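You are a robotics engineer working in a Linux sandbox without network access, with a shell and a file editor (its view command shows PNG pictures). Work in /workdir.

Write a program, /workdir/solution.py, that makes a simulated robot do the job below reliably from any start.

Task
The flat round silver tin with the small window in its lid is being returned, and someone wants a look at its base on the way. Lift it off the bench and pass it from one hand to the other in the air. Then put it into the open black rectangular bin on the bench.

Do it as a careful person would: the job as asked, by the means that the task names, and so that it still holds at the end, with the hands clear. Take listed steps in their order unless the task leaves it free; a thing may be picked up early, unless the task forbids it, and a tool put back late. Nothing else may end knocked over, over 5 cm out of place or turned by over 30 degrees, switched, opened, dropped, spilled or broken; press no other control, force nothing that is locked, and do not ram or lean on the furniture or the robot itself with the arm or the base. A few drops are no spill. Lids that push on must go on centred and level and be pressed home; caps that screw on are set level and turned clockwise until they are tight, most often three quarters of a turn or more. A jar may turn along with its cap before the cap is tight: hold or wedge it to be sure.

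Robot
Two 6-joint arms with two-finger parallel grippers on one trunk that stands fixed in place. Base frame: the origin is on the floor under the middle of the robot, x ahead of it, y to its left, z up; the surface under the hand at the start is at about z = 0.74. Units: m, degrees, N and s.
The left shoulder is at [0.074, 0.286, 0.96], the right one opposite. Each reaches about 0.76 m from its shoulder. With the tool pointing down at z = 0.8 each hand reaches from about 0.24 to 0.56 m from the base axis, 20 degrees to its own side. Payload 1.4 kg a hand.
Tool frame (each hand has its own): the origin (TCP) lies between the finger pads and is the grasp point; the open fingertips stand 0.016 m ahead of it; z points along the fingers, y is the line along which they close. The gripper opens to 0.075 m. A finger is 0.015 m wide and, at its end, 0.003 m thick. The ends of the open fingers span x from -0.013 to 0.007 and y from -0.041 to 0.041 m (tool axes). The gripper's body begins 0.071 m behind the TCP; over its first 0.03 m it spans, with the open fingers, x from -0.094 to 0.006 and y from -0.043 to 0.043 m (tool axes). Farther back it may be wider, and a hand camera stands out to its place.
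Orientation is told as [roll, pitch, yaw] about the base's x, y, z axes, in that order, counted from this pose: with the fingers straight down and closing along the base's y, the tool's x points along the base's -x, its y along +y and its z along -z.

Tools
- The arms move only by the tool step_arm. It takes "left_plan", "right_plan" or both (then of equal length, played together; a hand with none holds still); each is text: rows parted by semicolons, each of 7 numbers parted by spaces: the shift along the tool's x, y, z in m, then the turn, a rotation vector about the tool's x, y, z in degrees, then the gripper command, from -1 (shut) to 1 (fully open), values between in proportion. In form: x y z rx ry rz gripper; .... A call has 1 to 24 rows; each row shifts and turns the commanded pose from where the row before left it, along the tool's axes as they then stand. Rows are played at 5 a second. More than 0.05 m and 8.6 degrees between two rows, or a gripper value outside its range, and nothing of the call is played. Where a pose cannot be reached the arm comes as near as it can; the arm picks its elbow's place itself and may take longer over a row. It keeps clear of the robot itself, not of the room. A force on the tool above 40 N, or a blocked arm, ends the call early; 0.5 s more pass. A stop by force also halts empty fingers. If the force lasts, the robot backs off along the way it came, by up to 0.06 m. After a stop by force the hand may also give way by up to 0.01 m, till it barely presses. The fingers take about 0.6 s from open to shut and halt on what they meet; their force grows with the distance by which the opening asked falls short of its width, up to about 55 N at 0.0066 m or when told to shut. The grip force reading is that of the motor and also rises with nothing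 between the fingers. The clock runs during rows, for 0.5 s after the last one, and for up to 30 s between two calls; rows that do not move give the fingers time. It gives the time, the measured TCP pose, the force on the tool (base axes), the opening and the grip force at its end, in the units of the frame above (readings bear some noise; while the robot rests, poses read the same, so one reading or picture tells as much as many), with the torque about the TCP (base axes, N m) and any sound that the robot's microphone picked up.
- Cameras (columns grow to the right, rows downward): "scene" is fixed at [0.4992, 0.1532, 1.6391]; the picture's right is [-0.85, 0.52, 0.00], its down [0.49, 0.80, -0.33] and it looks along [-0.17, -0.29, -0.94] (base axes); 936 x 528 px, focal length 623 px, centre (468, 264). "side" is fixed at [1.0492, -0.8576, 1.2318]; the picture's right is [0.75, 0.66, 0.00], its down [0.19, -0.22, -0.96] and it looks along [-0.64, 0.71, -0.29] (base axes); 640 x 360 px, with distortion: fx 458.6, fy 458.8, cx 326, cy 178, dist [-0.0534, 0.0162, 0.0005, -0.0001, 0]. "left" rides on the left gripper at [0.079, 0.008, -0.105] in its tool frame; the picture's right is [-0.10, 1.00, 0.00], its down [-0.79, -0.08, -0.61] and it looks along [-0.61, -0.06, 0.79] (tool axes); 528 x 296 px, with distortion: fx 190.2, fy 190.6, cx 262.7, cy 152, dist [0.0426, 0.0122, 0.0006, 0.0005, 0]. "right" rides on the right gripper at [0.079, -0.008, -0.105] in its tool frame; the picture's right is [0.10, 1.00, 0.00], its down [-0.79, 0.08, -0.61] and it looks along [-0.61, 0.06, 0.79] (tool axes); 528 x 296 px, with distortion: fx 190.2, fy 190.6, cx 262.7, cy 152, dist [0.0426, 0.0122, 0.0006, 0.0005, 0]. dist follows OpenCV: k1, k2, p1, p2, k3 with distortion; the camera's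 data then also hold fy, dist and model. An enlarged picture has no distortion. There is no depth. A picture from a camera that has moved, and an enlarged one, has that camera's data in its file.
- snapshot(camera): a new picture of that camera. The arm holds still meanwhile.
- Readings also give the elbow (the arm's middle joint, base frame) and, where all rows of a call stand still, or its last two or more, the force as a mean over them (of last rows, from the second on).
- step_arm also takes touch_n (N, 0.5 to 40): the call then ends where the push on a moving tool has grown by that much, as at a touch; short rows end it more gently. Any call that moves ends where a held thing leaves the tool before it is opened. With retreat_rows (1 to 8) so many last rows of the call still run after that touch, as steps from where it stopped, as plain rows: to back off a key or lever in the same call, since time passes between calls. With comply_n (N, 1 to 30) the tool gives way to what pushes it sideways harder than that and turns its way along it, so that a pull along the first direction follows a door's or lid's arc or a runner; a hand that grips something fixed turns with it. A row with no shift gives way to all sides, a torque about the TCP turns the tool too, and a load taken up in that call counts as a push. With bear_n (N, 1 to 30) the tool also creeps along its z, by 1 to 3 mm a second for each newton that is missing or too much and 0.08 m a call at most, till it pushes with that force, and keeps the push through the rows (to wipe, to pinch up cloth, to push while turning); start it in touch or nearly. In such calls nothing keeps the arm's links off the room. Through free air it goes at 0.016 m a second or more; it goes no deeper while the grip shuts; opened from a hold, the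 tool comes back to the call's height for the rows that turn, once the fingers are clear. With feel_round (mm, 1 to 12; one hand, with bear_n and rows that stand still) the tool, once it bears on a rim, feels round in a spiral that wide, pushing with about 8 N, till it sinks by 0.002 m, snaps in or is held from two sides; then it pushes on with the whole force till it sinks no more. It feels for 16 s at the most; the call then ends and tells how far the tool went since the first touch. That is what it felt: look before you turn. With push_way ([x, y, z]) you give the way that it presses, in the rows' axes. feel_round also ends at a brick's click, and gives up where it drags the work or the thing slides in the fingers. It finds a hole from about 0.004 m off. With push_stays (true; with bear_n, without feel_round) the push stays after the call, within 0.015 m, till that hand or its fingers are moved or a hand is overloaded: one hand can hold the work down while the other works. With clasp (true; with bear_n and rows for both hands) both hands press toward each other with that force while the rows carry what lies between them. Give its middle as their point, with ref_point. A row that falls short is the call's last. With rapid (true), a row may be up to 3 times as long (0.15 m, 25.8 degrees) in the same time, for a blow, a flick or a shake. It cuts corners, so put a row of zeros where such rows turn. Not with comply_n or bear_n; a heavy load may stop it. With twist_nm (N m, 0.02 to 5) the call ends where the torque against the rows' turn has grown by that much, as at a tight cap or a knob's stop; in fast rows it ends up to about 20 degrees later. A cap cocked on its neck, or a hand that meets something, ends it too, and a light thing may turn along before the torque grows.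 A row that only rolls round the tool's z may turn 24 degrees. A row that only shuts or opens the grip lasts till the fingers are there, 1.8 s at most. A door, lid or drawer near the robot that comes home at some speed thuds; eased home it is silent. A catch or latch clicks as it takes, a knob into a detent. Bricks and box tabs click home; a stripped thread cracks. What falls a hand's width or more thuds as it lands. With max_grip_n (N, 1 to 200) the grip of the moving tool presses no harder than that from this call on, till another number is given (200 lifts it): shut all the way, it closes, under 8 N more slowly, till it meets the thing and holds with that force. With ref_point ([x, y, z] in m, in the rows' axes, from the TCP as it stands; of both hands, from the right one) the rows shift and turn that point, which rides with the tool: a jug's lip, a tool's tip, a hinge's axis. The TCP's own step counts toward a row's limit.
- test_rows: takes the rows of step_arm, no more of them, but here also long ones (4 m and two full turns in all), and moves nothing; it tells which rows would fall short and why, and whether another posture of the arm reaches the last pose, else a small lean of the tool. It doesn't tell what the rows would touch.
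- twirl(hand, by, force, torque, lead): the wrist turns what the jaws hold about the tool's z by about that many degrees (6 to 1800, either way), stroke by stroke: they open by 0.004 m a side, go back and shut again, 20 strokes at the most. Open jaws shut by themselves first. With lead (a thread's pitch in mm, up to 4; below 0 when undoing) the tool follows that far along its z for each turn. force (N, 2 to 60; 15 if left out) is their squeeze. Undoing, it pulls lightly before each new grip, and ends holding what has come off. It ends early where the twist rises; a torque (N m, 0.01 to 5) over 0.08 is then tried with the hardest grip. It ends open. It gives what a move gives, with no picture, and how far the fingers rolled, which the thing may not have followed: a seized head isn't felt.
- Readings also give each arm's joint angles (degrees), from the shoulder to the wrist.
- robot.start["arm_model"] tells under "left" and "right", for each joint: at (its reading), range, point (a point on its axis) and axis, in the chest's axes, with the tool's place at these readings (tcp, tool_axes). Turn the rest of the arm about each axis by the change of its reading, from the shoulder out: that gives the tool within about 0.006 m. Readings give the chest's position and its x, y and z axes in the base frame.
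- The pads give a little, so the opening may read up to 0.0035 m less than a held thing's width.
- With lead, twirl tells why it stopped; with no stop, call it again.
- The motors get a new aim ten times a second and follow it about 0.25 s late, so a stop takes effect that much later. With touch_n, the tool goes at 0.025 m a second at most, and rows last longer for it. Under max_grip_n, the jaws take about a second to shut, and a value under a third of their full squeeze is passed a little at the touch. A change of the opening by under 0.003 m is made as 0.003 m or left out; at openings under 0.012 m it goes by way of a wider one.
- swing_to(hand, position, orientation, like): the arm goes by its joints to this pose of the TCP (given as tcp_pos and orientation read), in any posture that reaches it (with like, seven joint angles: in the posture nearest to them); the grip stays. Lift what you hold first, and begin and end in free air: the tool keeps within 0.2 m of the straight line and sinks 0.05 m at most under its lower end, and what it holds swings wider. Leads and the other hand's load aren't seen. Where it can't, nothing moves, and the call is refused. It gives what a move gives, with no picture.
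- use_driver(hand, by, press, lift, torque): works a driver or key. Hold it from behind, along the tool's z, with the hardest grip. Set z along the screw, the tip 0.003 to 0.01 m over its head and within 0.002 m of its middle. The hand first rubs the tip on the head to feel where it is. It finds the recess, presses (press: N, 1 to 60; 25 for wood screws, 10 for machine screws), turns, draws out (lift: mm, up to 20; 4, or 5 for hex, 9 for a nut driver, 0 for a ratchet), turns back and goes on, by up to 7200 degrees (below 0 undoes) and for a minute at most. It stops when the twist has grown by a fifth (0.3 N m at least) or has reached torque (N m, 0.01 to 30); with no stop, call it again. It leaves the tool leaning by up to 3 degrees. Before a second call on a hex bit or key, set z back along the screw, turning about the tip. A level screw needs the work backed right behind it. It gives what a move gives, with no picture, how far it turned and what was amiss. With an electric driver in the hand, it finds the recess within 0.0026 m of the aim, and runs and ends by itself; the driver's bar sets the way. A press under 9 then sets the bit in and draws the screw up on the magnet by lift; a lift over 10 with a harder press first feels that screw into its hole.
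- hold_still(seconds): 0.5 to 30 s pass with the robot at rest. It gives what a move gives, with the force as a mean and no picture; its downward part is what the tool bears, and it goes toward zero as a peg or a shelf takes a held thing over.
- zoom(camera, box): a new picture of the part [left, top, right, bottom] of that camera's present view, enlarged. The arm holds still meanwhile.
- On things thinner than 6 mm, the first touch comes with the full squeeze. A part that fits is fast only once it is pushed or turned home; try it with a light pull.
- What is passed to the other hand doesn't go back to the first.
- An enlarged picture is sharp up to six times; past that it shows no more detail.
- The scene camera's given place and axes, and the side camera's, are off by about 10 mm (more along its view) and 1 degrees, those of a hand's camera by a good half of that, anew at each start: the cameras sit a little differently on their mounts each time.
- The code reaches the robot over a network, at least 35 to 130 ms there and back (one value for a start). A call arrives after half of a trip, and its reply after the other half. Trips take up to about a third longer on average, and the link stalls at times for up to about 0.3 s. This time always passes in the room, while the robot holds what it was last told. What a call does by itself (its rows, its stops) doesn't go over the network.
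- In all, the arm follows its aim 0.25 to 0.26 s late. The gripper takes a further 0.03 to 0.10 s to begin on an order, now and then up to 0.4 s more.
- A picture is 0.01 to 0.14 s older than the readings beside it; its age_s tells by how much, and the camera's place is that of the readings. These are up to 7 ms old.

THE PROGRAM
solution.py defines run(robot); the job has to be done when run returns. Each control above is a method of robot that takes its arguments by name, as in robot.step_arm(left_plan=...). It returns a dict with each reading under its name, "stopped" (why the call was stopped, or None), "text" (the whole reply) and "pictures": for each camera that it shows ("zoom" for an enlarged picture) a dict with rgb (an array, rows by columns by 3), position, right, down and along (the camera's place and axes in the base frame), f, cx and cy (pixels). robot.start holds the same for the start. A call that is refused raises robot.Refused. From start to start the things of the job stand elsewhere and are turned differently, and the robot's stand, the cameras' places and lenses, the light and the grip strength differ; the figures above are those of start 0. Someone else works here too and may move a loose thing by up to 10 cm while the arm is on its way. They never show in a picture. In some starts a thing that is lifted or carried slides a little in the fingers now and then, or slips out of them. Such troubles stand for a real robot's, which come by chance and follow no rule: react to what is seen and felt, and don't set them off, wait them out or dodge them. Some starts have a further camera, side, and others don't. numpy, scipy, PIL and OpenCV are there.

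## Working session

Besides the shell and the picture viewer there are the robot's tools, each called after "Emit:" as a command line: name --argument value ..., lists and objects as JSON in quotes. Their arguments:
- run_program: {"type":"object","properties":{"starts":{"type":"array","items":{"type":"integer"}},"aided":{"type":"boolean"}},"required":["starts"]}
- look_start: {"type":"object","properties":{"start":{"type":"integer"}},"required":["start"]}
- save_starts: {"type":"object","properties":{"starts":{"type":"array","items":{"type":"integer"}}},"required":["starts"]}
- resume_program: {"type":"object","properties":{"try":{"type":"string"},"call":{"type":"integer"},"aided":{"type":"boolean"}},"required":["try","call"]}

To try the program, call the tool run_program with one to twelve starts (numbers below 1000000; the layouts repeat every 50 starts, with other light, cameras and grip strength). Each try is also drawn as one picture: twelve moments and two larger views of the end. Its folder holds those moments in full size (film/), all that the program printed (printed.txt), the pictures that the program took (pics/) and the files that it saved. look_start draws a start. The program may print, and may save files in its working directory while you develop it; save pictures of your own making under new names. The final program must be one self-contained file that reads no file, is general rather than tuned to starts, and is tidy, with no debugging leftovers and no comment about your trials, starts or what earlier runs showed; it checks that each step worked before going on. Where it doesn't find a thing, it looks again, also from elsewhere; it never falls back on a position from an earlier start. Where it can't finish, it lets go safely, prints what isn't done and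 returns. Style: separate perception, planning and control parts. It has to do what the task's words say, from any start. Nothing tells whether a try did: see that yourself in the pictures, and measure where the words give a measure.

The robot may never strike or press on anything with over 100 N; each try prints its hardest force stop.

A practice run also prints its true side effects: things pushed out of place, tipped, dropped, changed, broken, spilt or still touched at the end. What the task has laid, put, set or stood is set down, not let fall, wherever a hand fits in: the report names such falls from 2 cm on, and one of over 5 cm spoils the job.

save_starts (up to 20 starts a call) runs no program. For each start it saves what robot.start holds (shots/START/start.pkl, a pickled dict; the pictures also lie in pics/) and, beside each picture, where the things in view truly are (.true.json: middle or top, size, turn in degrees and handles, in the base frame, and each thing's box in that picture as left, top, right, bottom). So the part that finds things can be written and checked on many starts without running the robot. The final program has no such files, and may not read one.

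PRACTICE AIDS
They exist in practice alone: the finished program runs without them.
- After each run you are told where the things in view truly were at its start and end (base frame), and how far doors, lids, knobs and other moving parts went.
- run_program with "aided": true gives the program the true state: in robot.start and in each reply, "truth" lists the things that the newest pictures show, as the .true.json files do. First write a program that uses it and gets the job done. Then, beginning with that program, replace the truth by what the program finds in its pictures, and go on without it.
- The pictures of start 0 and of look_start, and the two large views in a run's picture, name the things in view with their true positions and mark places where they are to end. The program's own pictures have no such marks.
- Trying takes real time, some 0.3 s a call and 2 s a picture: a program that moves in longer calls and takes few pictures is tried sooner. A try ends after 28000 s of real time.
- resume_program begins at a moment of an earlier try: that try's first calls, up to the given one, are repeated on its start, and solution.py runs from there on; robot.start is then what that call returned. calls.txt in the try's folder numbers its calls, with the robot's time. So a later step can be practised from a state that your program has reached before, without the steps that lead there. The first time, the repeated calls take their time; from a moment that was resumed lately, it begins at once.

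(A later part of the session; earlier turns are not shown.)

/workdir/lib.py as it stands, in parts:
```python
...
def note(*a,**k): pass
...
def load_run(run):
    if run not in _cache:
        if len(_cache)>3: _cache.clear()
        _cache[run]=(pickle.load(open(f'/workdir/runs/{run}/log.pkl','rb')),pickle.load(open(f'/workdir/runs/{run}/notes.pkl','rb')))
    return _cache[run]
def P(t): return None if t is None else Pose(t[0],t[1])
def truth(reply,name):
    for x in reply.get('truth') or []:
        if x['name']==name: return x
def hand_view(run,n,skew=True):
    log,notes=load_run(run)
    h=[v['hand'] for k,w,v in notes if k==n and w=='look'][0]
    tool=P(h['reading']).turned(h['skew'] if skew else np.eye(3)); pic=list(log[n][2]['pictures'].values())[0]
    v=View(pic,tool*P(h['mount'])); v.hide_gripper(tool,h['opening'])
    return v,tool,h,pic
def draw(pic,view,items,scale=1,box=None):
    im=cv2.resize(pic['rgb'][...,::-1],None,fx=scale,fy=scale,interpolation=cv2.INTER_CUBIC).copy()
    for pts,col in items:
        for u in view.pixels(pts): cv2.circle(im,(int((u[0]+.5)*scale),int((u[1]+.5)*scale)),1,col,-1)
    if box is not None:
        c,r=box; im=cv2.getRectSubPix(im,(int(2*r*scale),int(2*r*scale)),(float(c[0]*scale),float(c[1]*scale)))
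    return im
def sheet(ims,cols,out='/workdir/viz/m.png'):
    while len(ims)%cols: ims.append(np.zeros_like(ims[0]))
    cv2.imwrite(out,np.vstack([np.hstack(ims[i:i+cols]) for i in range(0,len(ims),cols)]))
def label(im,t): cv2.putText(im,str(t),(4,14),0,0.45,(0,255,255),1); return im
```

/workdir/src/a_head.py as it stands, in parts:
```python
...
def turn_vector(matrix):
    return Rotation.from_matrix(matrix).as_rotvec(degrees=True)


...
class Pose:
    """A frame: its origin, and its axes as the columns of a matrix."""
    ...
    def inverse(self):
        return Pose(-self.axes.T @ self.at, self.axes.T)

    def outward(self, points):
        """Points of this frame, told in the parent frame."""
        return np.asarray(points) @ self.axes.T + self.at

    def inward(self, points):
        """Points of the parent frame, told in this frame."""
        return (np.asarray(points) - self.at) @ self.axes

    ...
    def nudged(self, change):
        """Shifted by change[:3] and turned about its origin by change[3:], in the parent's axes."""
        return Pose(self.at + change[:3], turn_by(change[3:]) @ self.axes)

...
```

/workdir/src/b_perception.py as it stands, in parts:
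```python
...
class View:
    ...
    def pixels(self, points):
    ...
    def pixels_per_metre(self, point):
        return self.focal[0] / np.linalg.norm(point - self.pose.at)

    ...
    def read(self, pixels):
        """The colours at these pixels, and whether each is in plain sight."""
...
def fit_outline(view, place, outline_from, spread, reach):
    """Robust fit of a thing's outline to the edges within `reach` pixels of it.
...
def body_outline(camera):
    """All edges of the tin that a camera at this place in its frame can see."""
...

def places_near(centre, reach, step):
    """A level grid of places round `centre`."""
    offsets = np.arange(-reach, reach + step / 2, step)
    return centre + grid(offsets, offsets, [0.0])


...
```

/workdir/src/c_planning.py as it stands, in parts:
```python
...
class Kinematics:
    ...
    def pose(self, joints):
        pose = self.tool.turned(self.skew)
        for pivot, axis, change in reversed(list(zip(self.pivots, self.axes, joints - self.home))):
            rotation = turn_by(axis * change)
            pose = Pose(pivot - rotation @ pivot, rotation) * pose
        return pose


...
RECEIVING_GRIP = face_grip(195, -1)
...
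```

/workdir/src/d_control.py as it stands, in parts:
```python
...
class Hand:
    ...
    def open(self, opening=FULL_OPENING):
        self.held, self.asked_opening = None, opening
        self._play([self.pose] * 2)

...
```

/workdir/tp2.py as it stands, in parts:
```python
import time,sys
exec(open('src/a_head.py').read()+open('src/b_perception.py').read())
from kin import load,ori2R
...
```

View /workdir/viz/m.png

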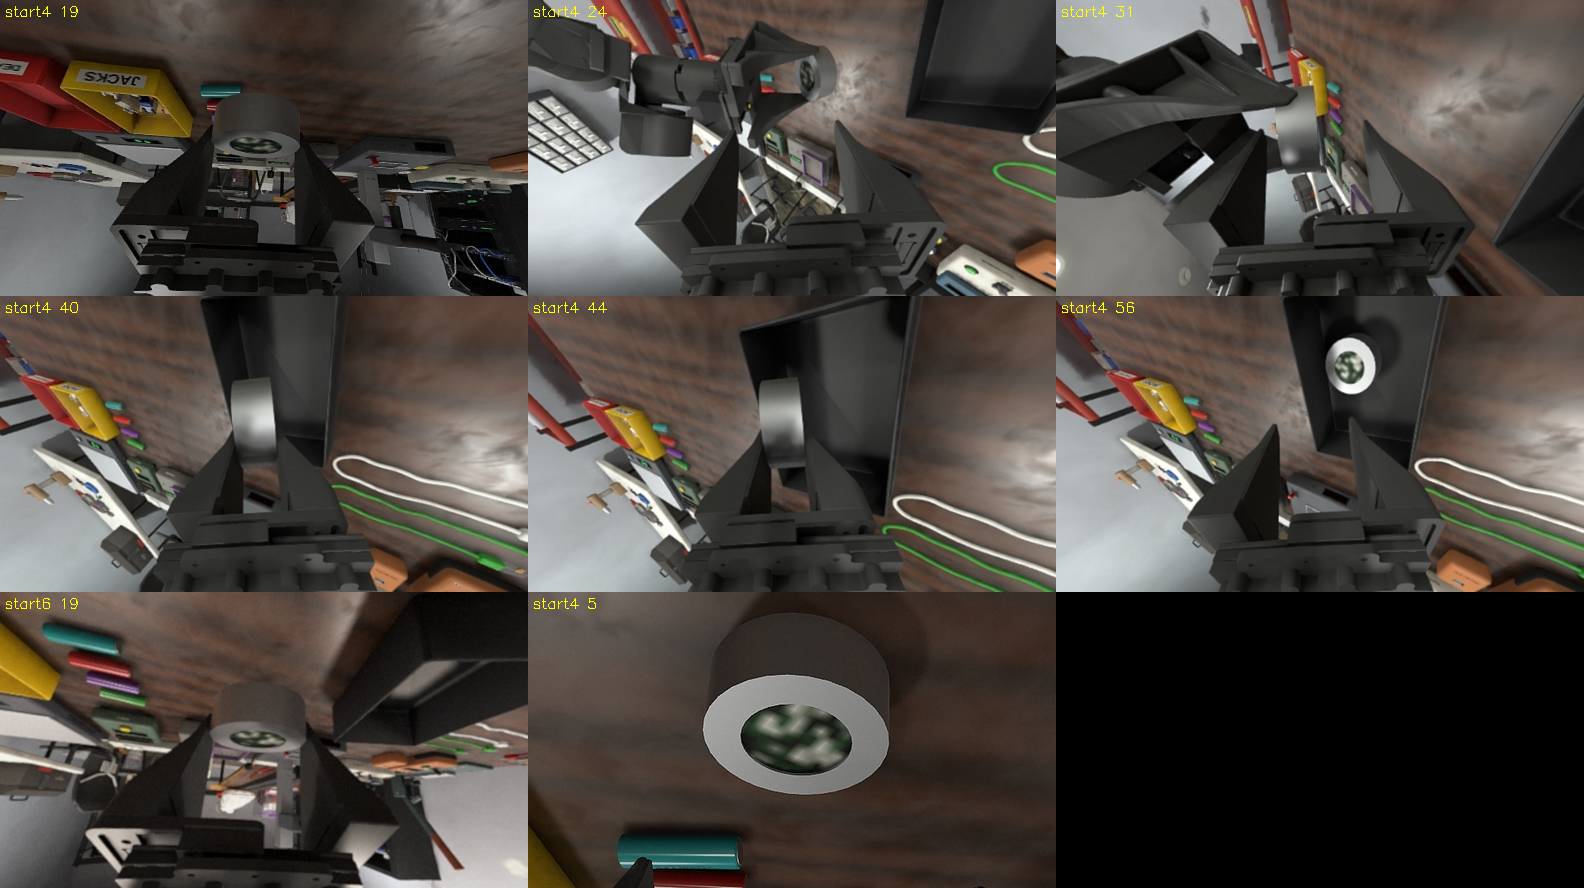

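```bash
cd /workdir && python3 - <<'EOF'
import re
s=open('src/b_perception.py').read()
s=s.replace('''def places_near(centre, reach, step):''','''def find_held_tin(view, tool, held):
    """The tin between the pads, where it may have slid or swung since it was `held`, or None."""
    def place(change):
        return tool * held.nudged(np.array([change[0], 0, change[1], 0, change[2], 0]))

    fit = fit_outline(view, place, body_outline, np.array([0.008, 0.008, 8.0]),
                      0.012 * view.pixels_per_metre(tool.outward(held.at)))
    note("held", fit=fit, held=tool.inverse() * fit.pose, was=held)
    return fit if fit.fitting > 0.6 else None


def places_near(centre, reach, step):''')
open('src/b_perception.py','w').write(s)
EOF
cat > t10.py <<'EOF'
from lib import *
import os
ims=[]
for run in ['005_start2','006_start4','006_start6','006_start7','006_start8']:
    log,notes=load_run(run)
    for k,w,v in notes:
        if w=='look' and v['hand']['held'] is not None:
            view,tool,h,pic=hand_view(run,k); held=P(h['held']); held=Pose(held.at*[1,0,1],held.axes)
            if h['side']=='left': held=Pose(held.at,RECEIVING_GRIP.inverse().axes)
            def place(change): return tool * held.nudged(np.array([change[0], 0, change[1], 0, change[2], 0]))
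            fit = fit_outline(view, place, body_outline, np.array([0.008, 0.008, 8.0]), 0.012 * view.pixels_per_metre(tool.outward(held.at)))
            new=tool.inverse()*fit.pose; t=truth(log[k][2],'desiccant tin')
            print(run,k,h['side'],'was',held.at*1e3,'new',new.at*1e3,'rot',turn_vector(new.axes@held.axes.T),'fit %.2f/%.2f'%(fit.fitting,fit.in_sight),'world err',(fit.pose.at-t['centre'])*1e3 if t else None)
            o=body_outline(fit.pose.inward(view.pose.at))
            ims.append(label(draw(pic,view,[(fit.pose.outward(o.points),(0,255,0))],2,(view.pixels(fit.pose.at),65)),f'{run[4:]} {k}'))
sheet(ims,6)
EOF
python3 t10.py
```

```text
Traceback (most recent call last):
  File "/workdir/t10.py", line 5, in <module>
    log,notes=load_run(run)
              ~~~~~~~~^^^^^
  File "/workdir/lib.py", line 10, in load_run
    _cache[run]=(pickle.load(open(f'/workdir/runs/{run}/log.pkl','rb')),pickle.load(open(f'/workdir/runs/{run}/notes.pkl','rb')))
                                                                                    ~~~~^^^^^^^^^^^^^^^^^^^^^^^^^^^^^^^^^^^^^^^
FileNotFoundError: [Errno 2] No such file or directory: '/workdir/runs/005_start2/notes.pkl'
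```

View /workdir/viz/m.png

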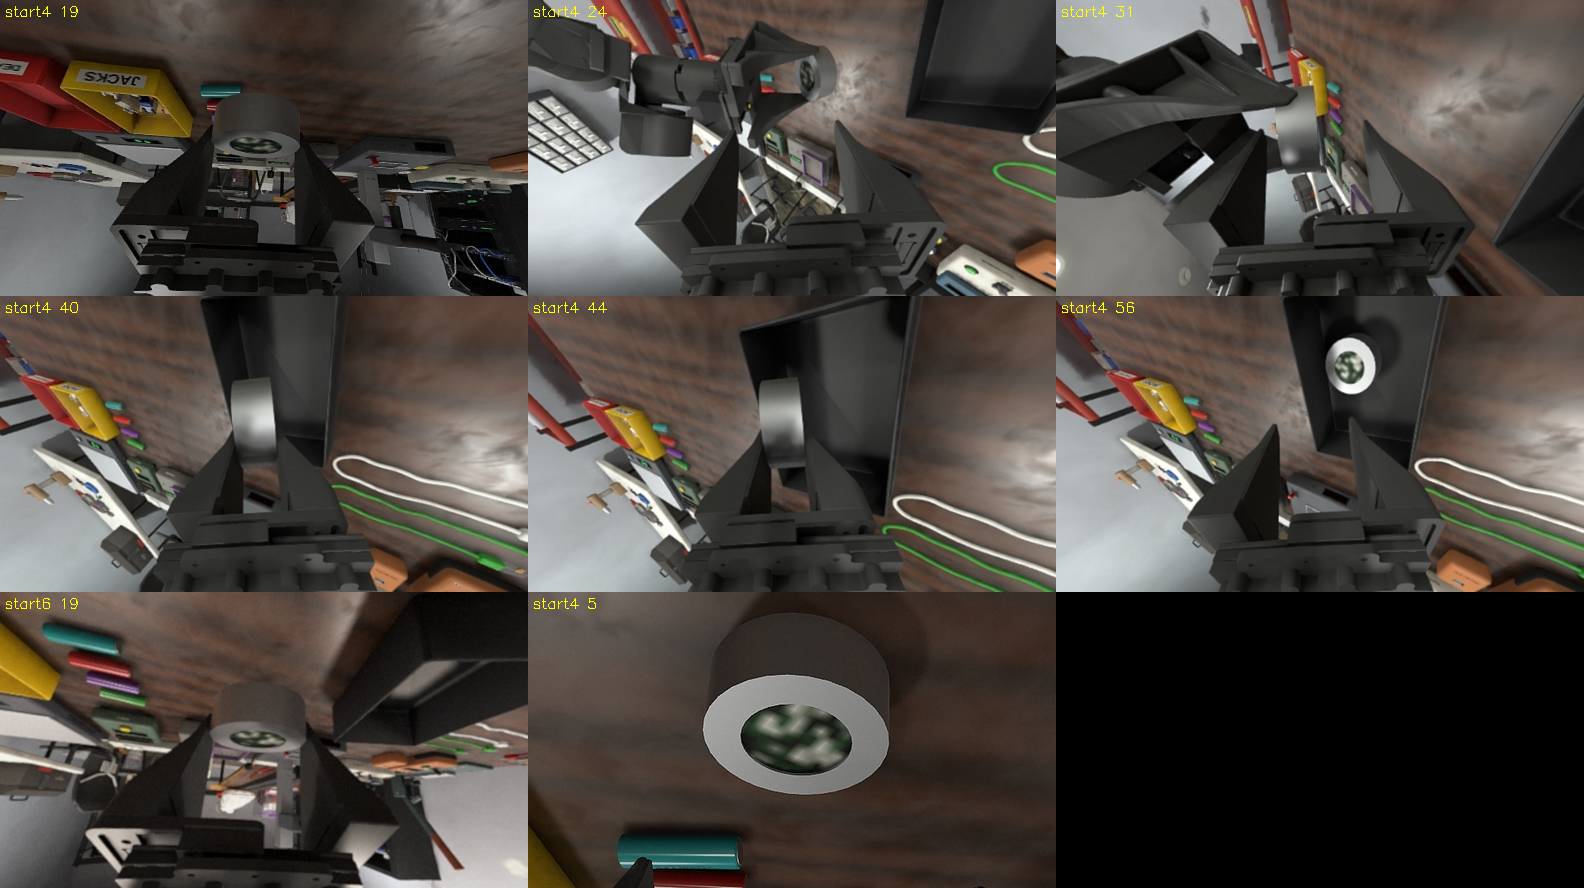

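```bash
cd /workdir && sed -i "s/'005_start2',//" t10.py && python3 t10.py
```

```text
006_start4 19 right was [ 1.2  0.  12.9] new [ 4.2  0.  11.7] rot [ 0.   0.5 -0. ] fit 0.95/0.77 world err [ 0.3 -1.5  6.5]
006_start4 40 left was [-8.5 -0.  17.9] new [ 0.9  0.  16. ] rot [-0. -0.  0.] fit 0.97/0.61 world err [ 1.8 -1.4  7. ]
006_start4 44 left was [-8.5 -0.  17.9] new [ 1.   0.  15.6] rot [ 0. -0. -0.] fit 0.97/0.61 world err [ 0.  -3.1  6.7]
006_start4 51 left was [-8.5 -0.  17.9] new [ 1.1  0.  15.4] rot [ 0. -0. -0.] fit 0.97/0.61 world err [-1.8 -2.7  8.7]
006_start6 19 right was [ 1.9 -0.  11.9] new [ 1.3  0.  12.6] rot [ 0.   0.6 -0. ] fit 0.99/0.75 world err [2.6 4.  7.1]
006_start6 41 left was [-7.2 -0.  15.2] new [ 3.8 -0.  17.6] rot [ 0. -0. -0.] fit 0.88/0.59 world err [-0.9 -3.2  3.2]
006_start6 44 left was [-7.2 -0.  15.2] new [ 4.1  0.  17. ] rot [ 0.  0. -0.] fit 0.97/0.59 world err [-0.4  0.6  3.3]
006_start6 55 left was [-7.2 -0.  15.2] new [ 3.5  0.  17.9] rot [-0. -0. -0.] fit 0.79/0.61 world err [-1.7 -2.2  2.4]
006_start7 23 right was [ 4.3 -0.  13.5] new [ 5.8 -0.  12.5] rot [-0.   0.9 -0. ] fit 0.94/0.79 world err [ 1.3 -4.  -9.8]
006_start7 44 left was [-9.2 -0.  16.7] new [5.9 0.  9.2] rot [ 0. -0. -0.] fit 1.00/0.59 world err [-5.7 -8.4 19.8]
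006_start7 47 left was [-9.2 -0.  16.7] new [5.8 0.  9.2] rot [ 0. -0.  0.] fit 0.91/0.59 world err [-2.3 -0.  -1. ]
006_start8 17 right was [ 0.5 -0.  11. ] new [ 0.7  0.  11.4] rot [0.  0.5 0. ] fit 0.90/0.75 world err [0.6 1.3 6.1]
006_start8 38 left was [-6.5 -0.  17.1] new [-1.3  0.  23.4] rot [-0. -0.  0.] fit 1.00/0.61 world err [ 0.9 -0.4 -0.5]
006_start8 44 left was [-6.5 -0.  17.1] new [-0.6  0.  22. ] rot [ 0. -0. -0.] fit 1.00/0.61 world err [ 0.2 -2.4  2.3]
006_start8 53 left was [-6.5 -0.  17.1] new [-0.6  0.  22. ] rot [-0. -0.  0.] fit 1.00/0.61 world err [-0.9 -2.7  2. ]
```

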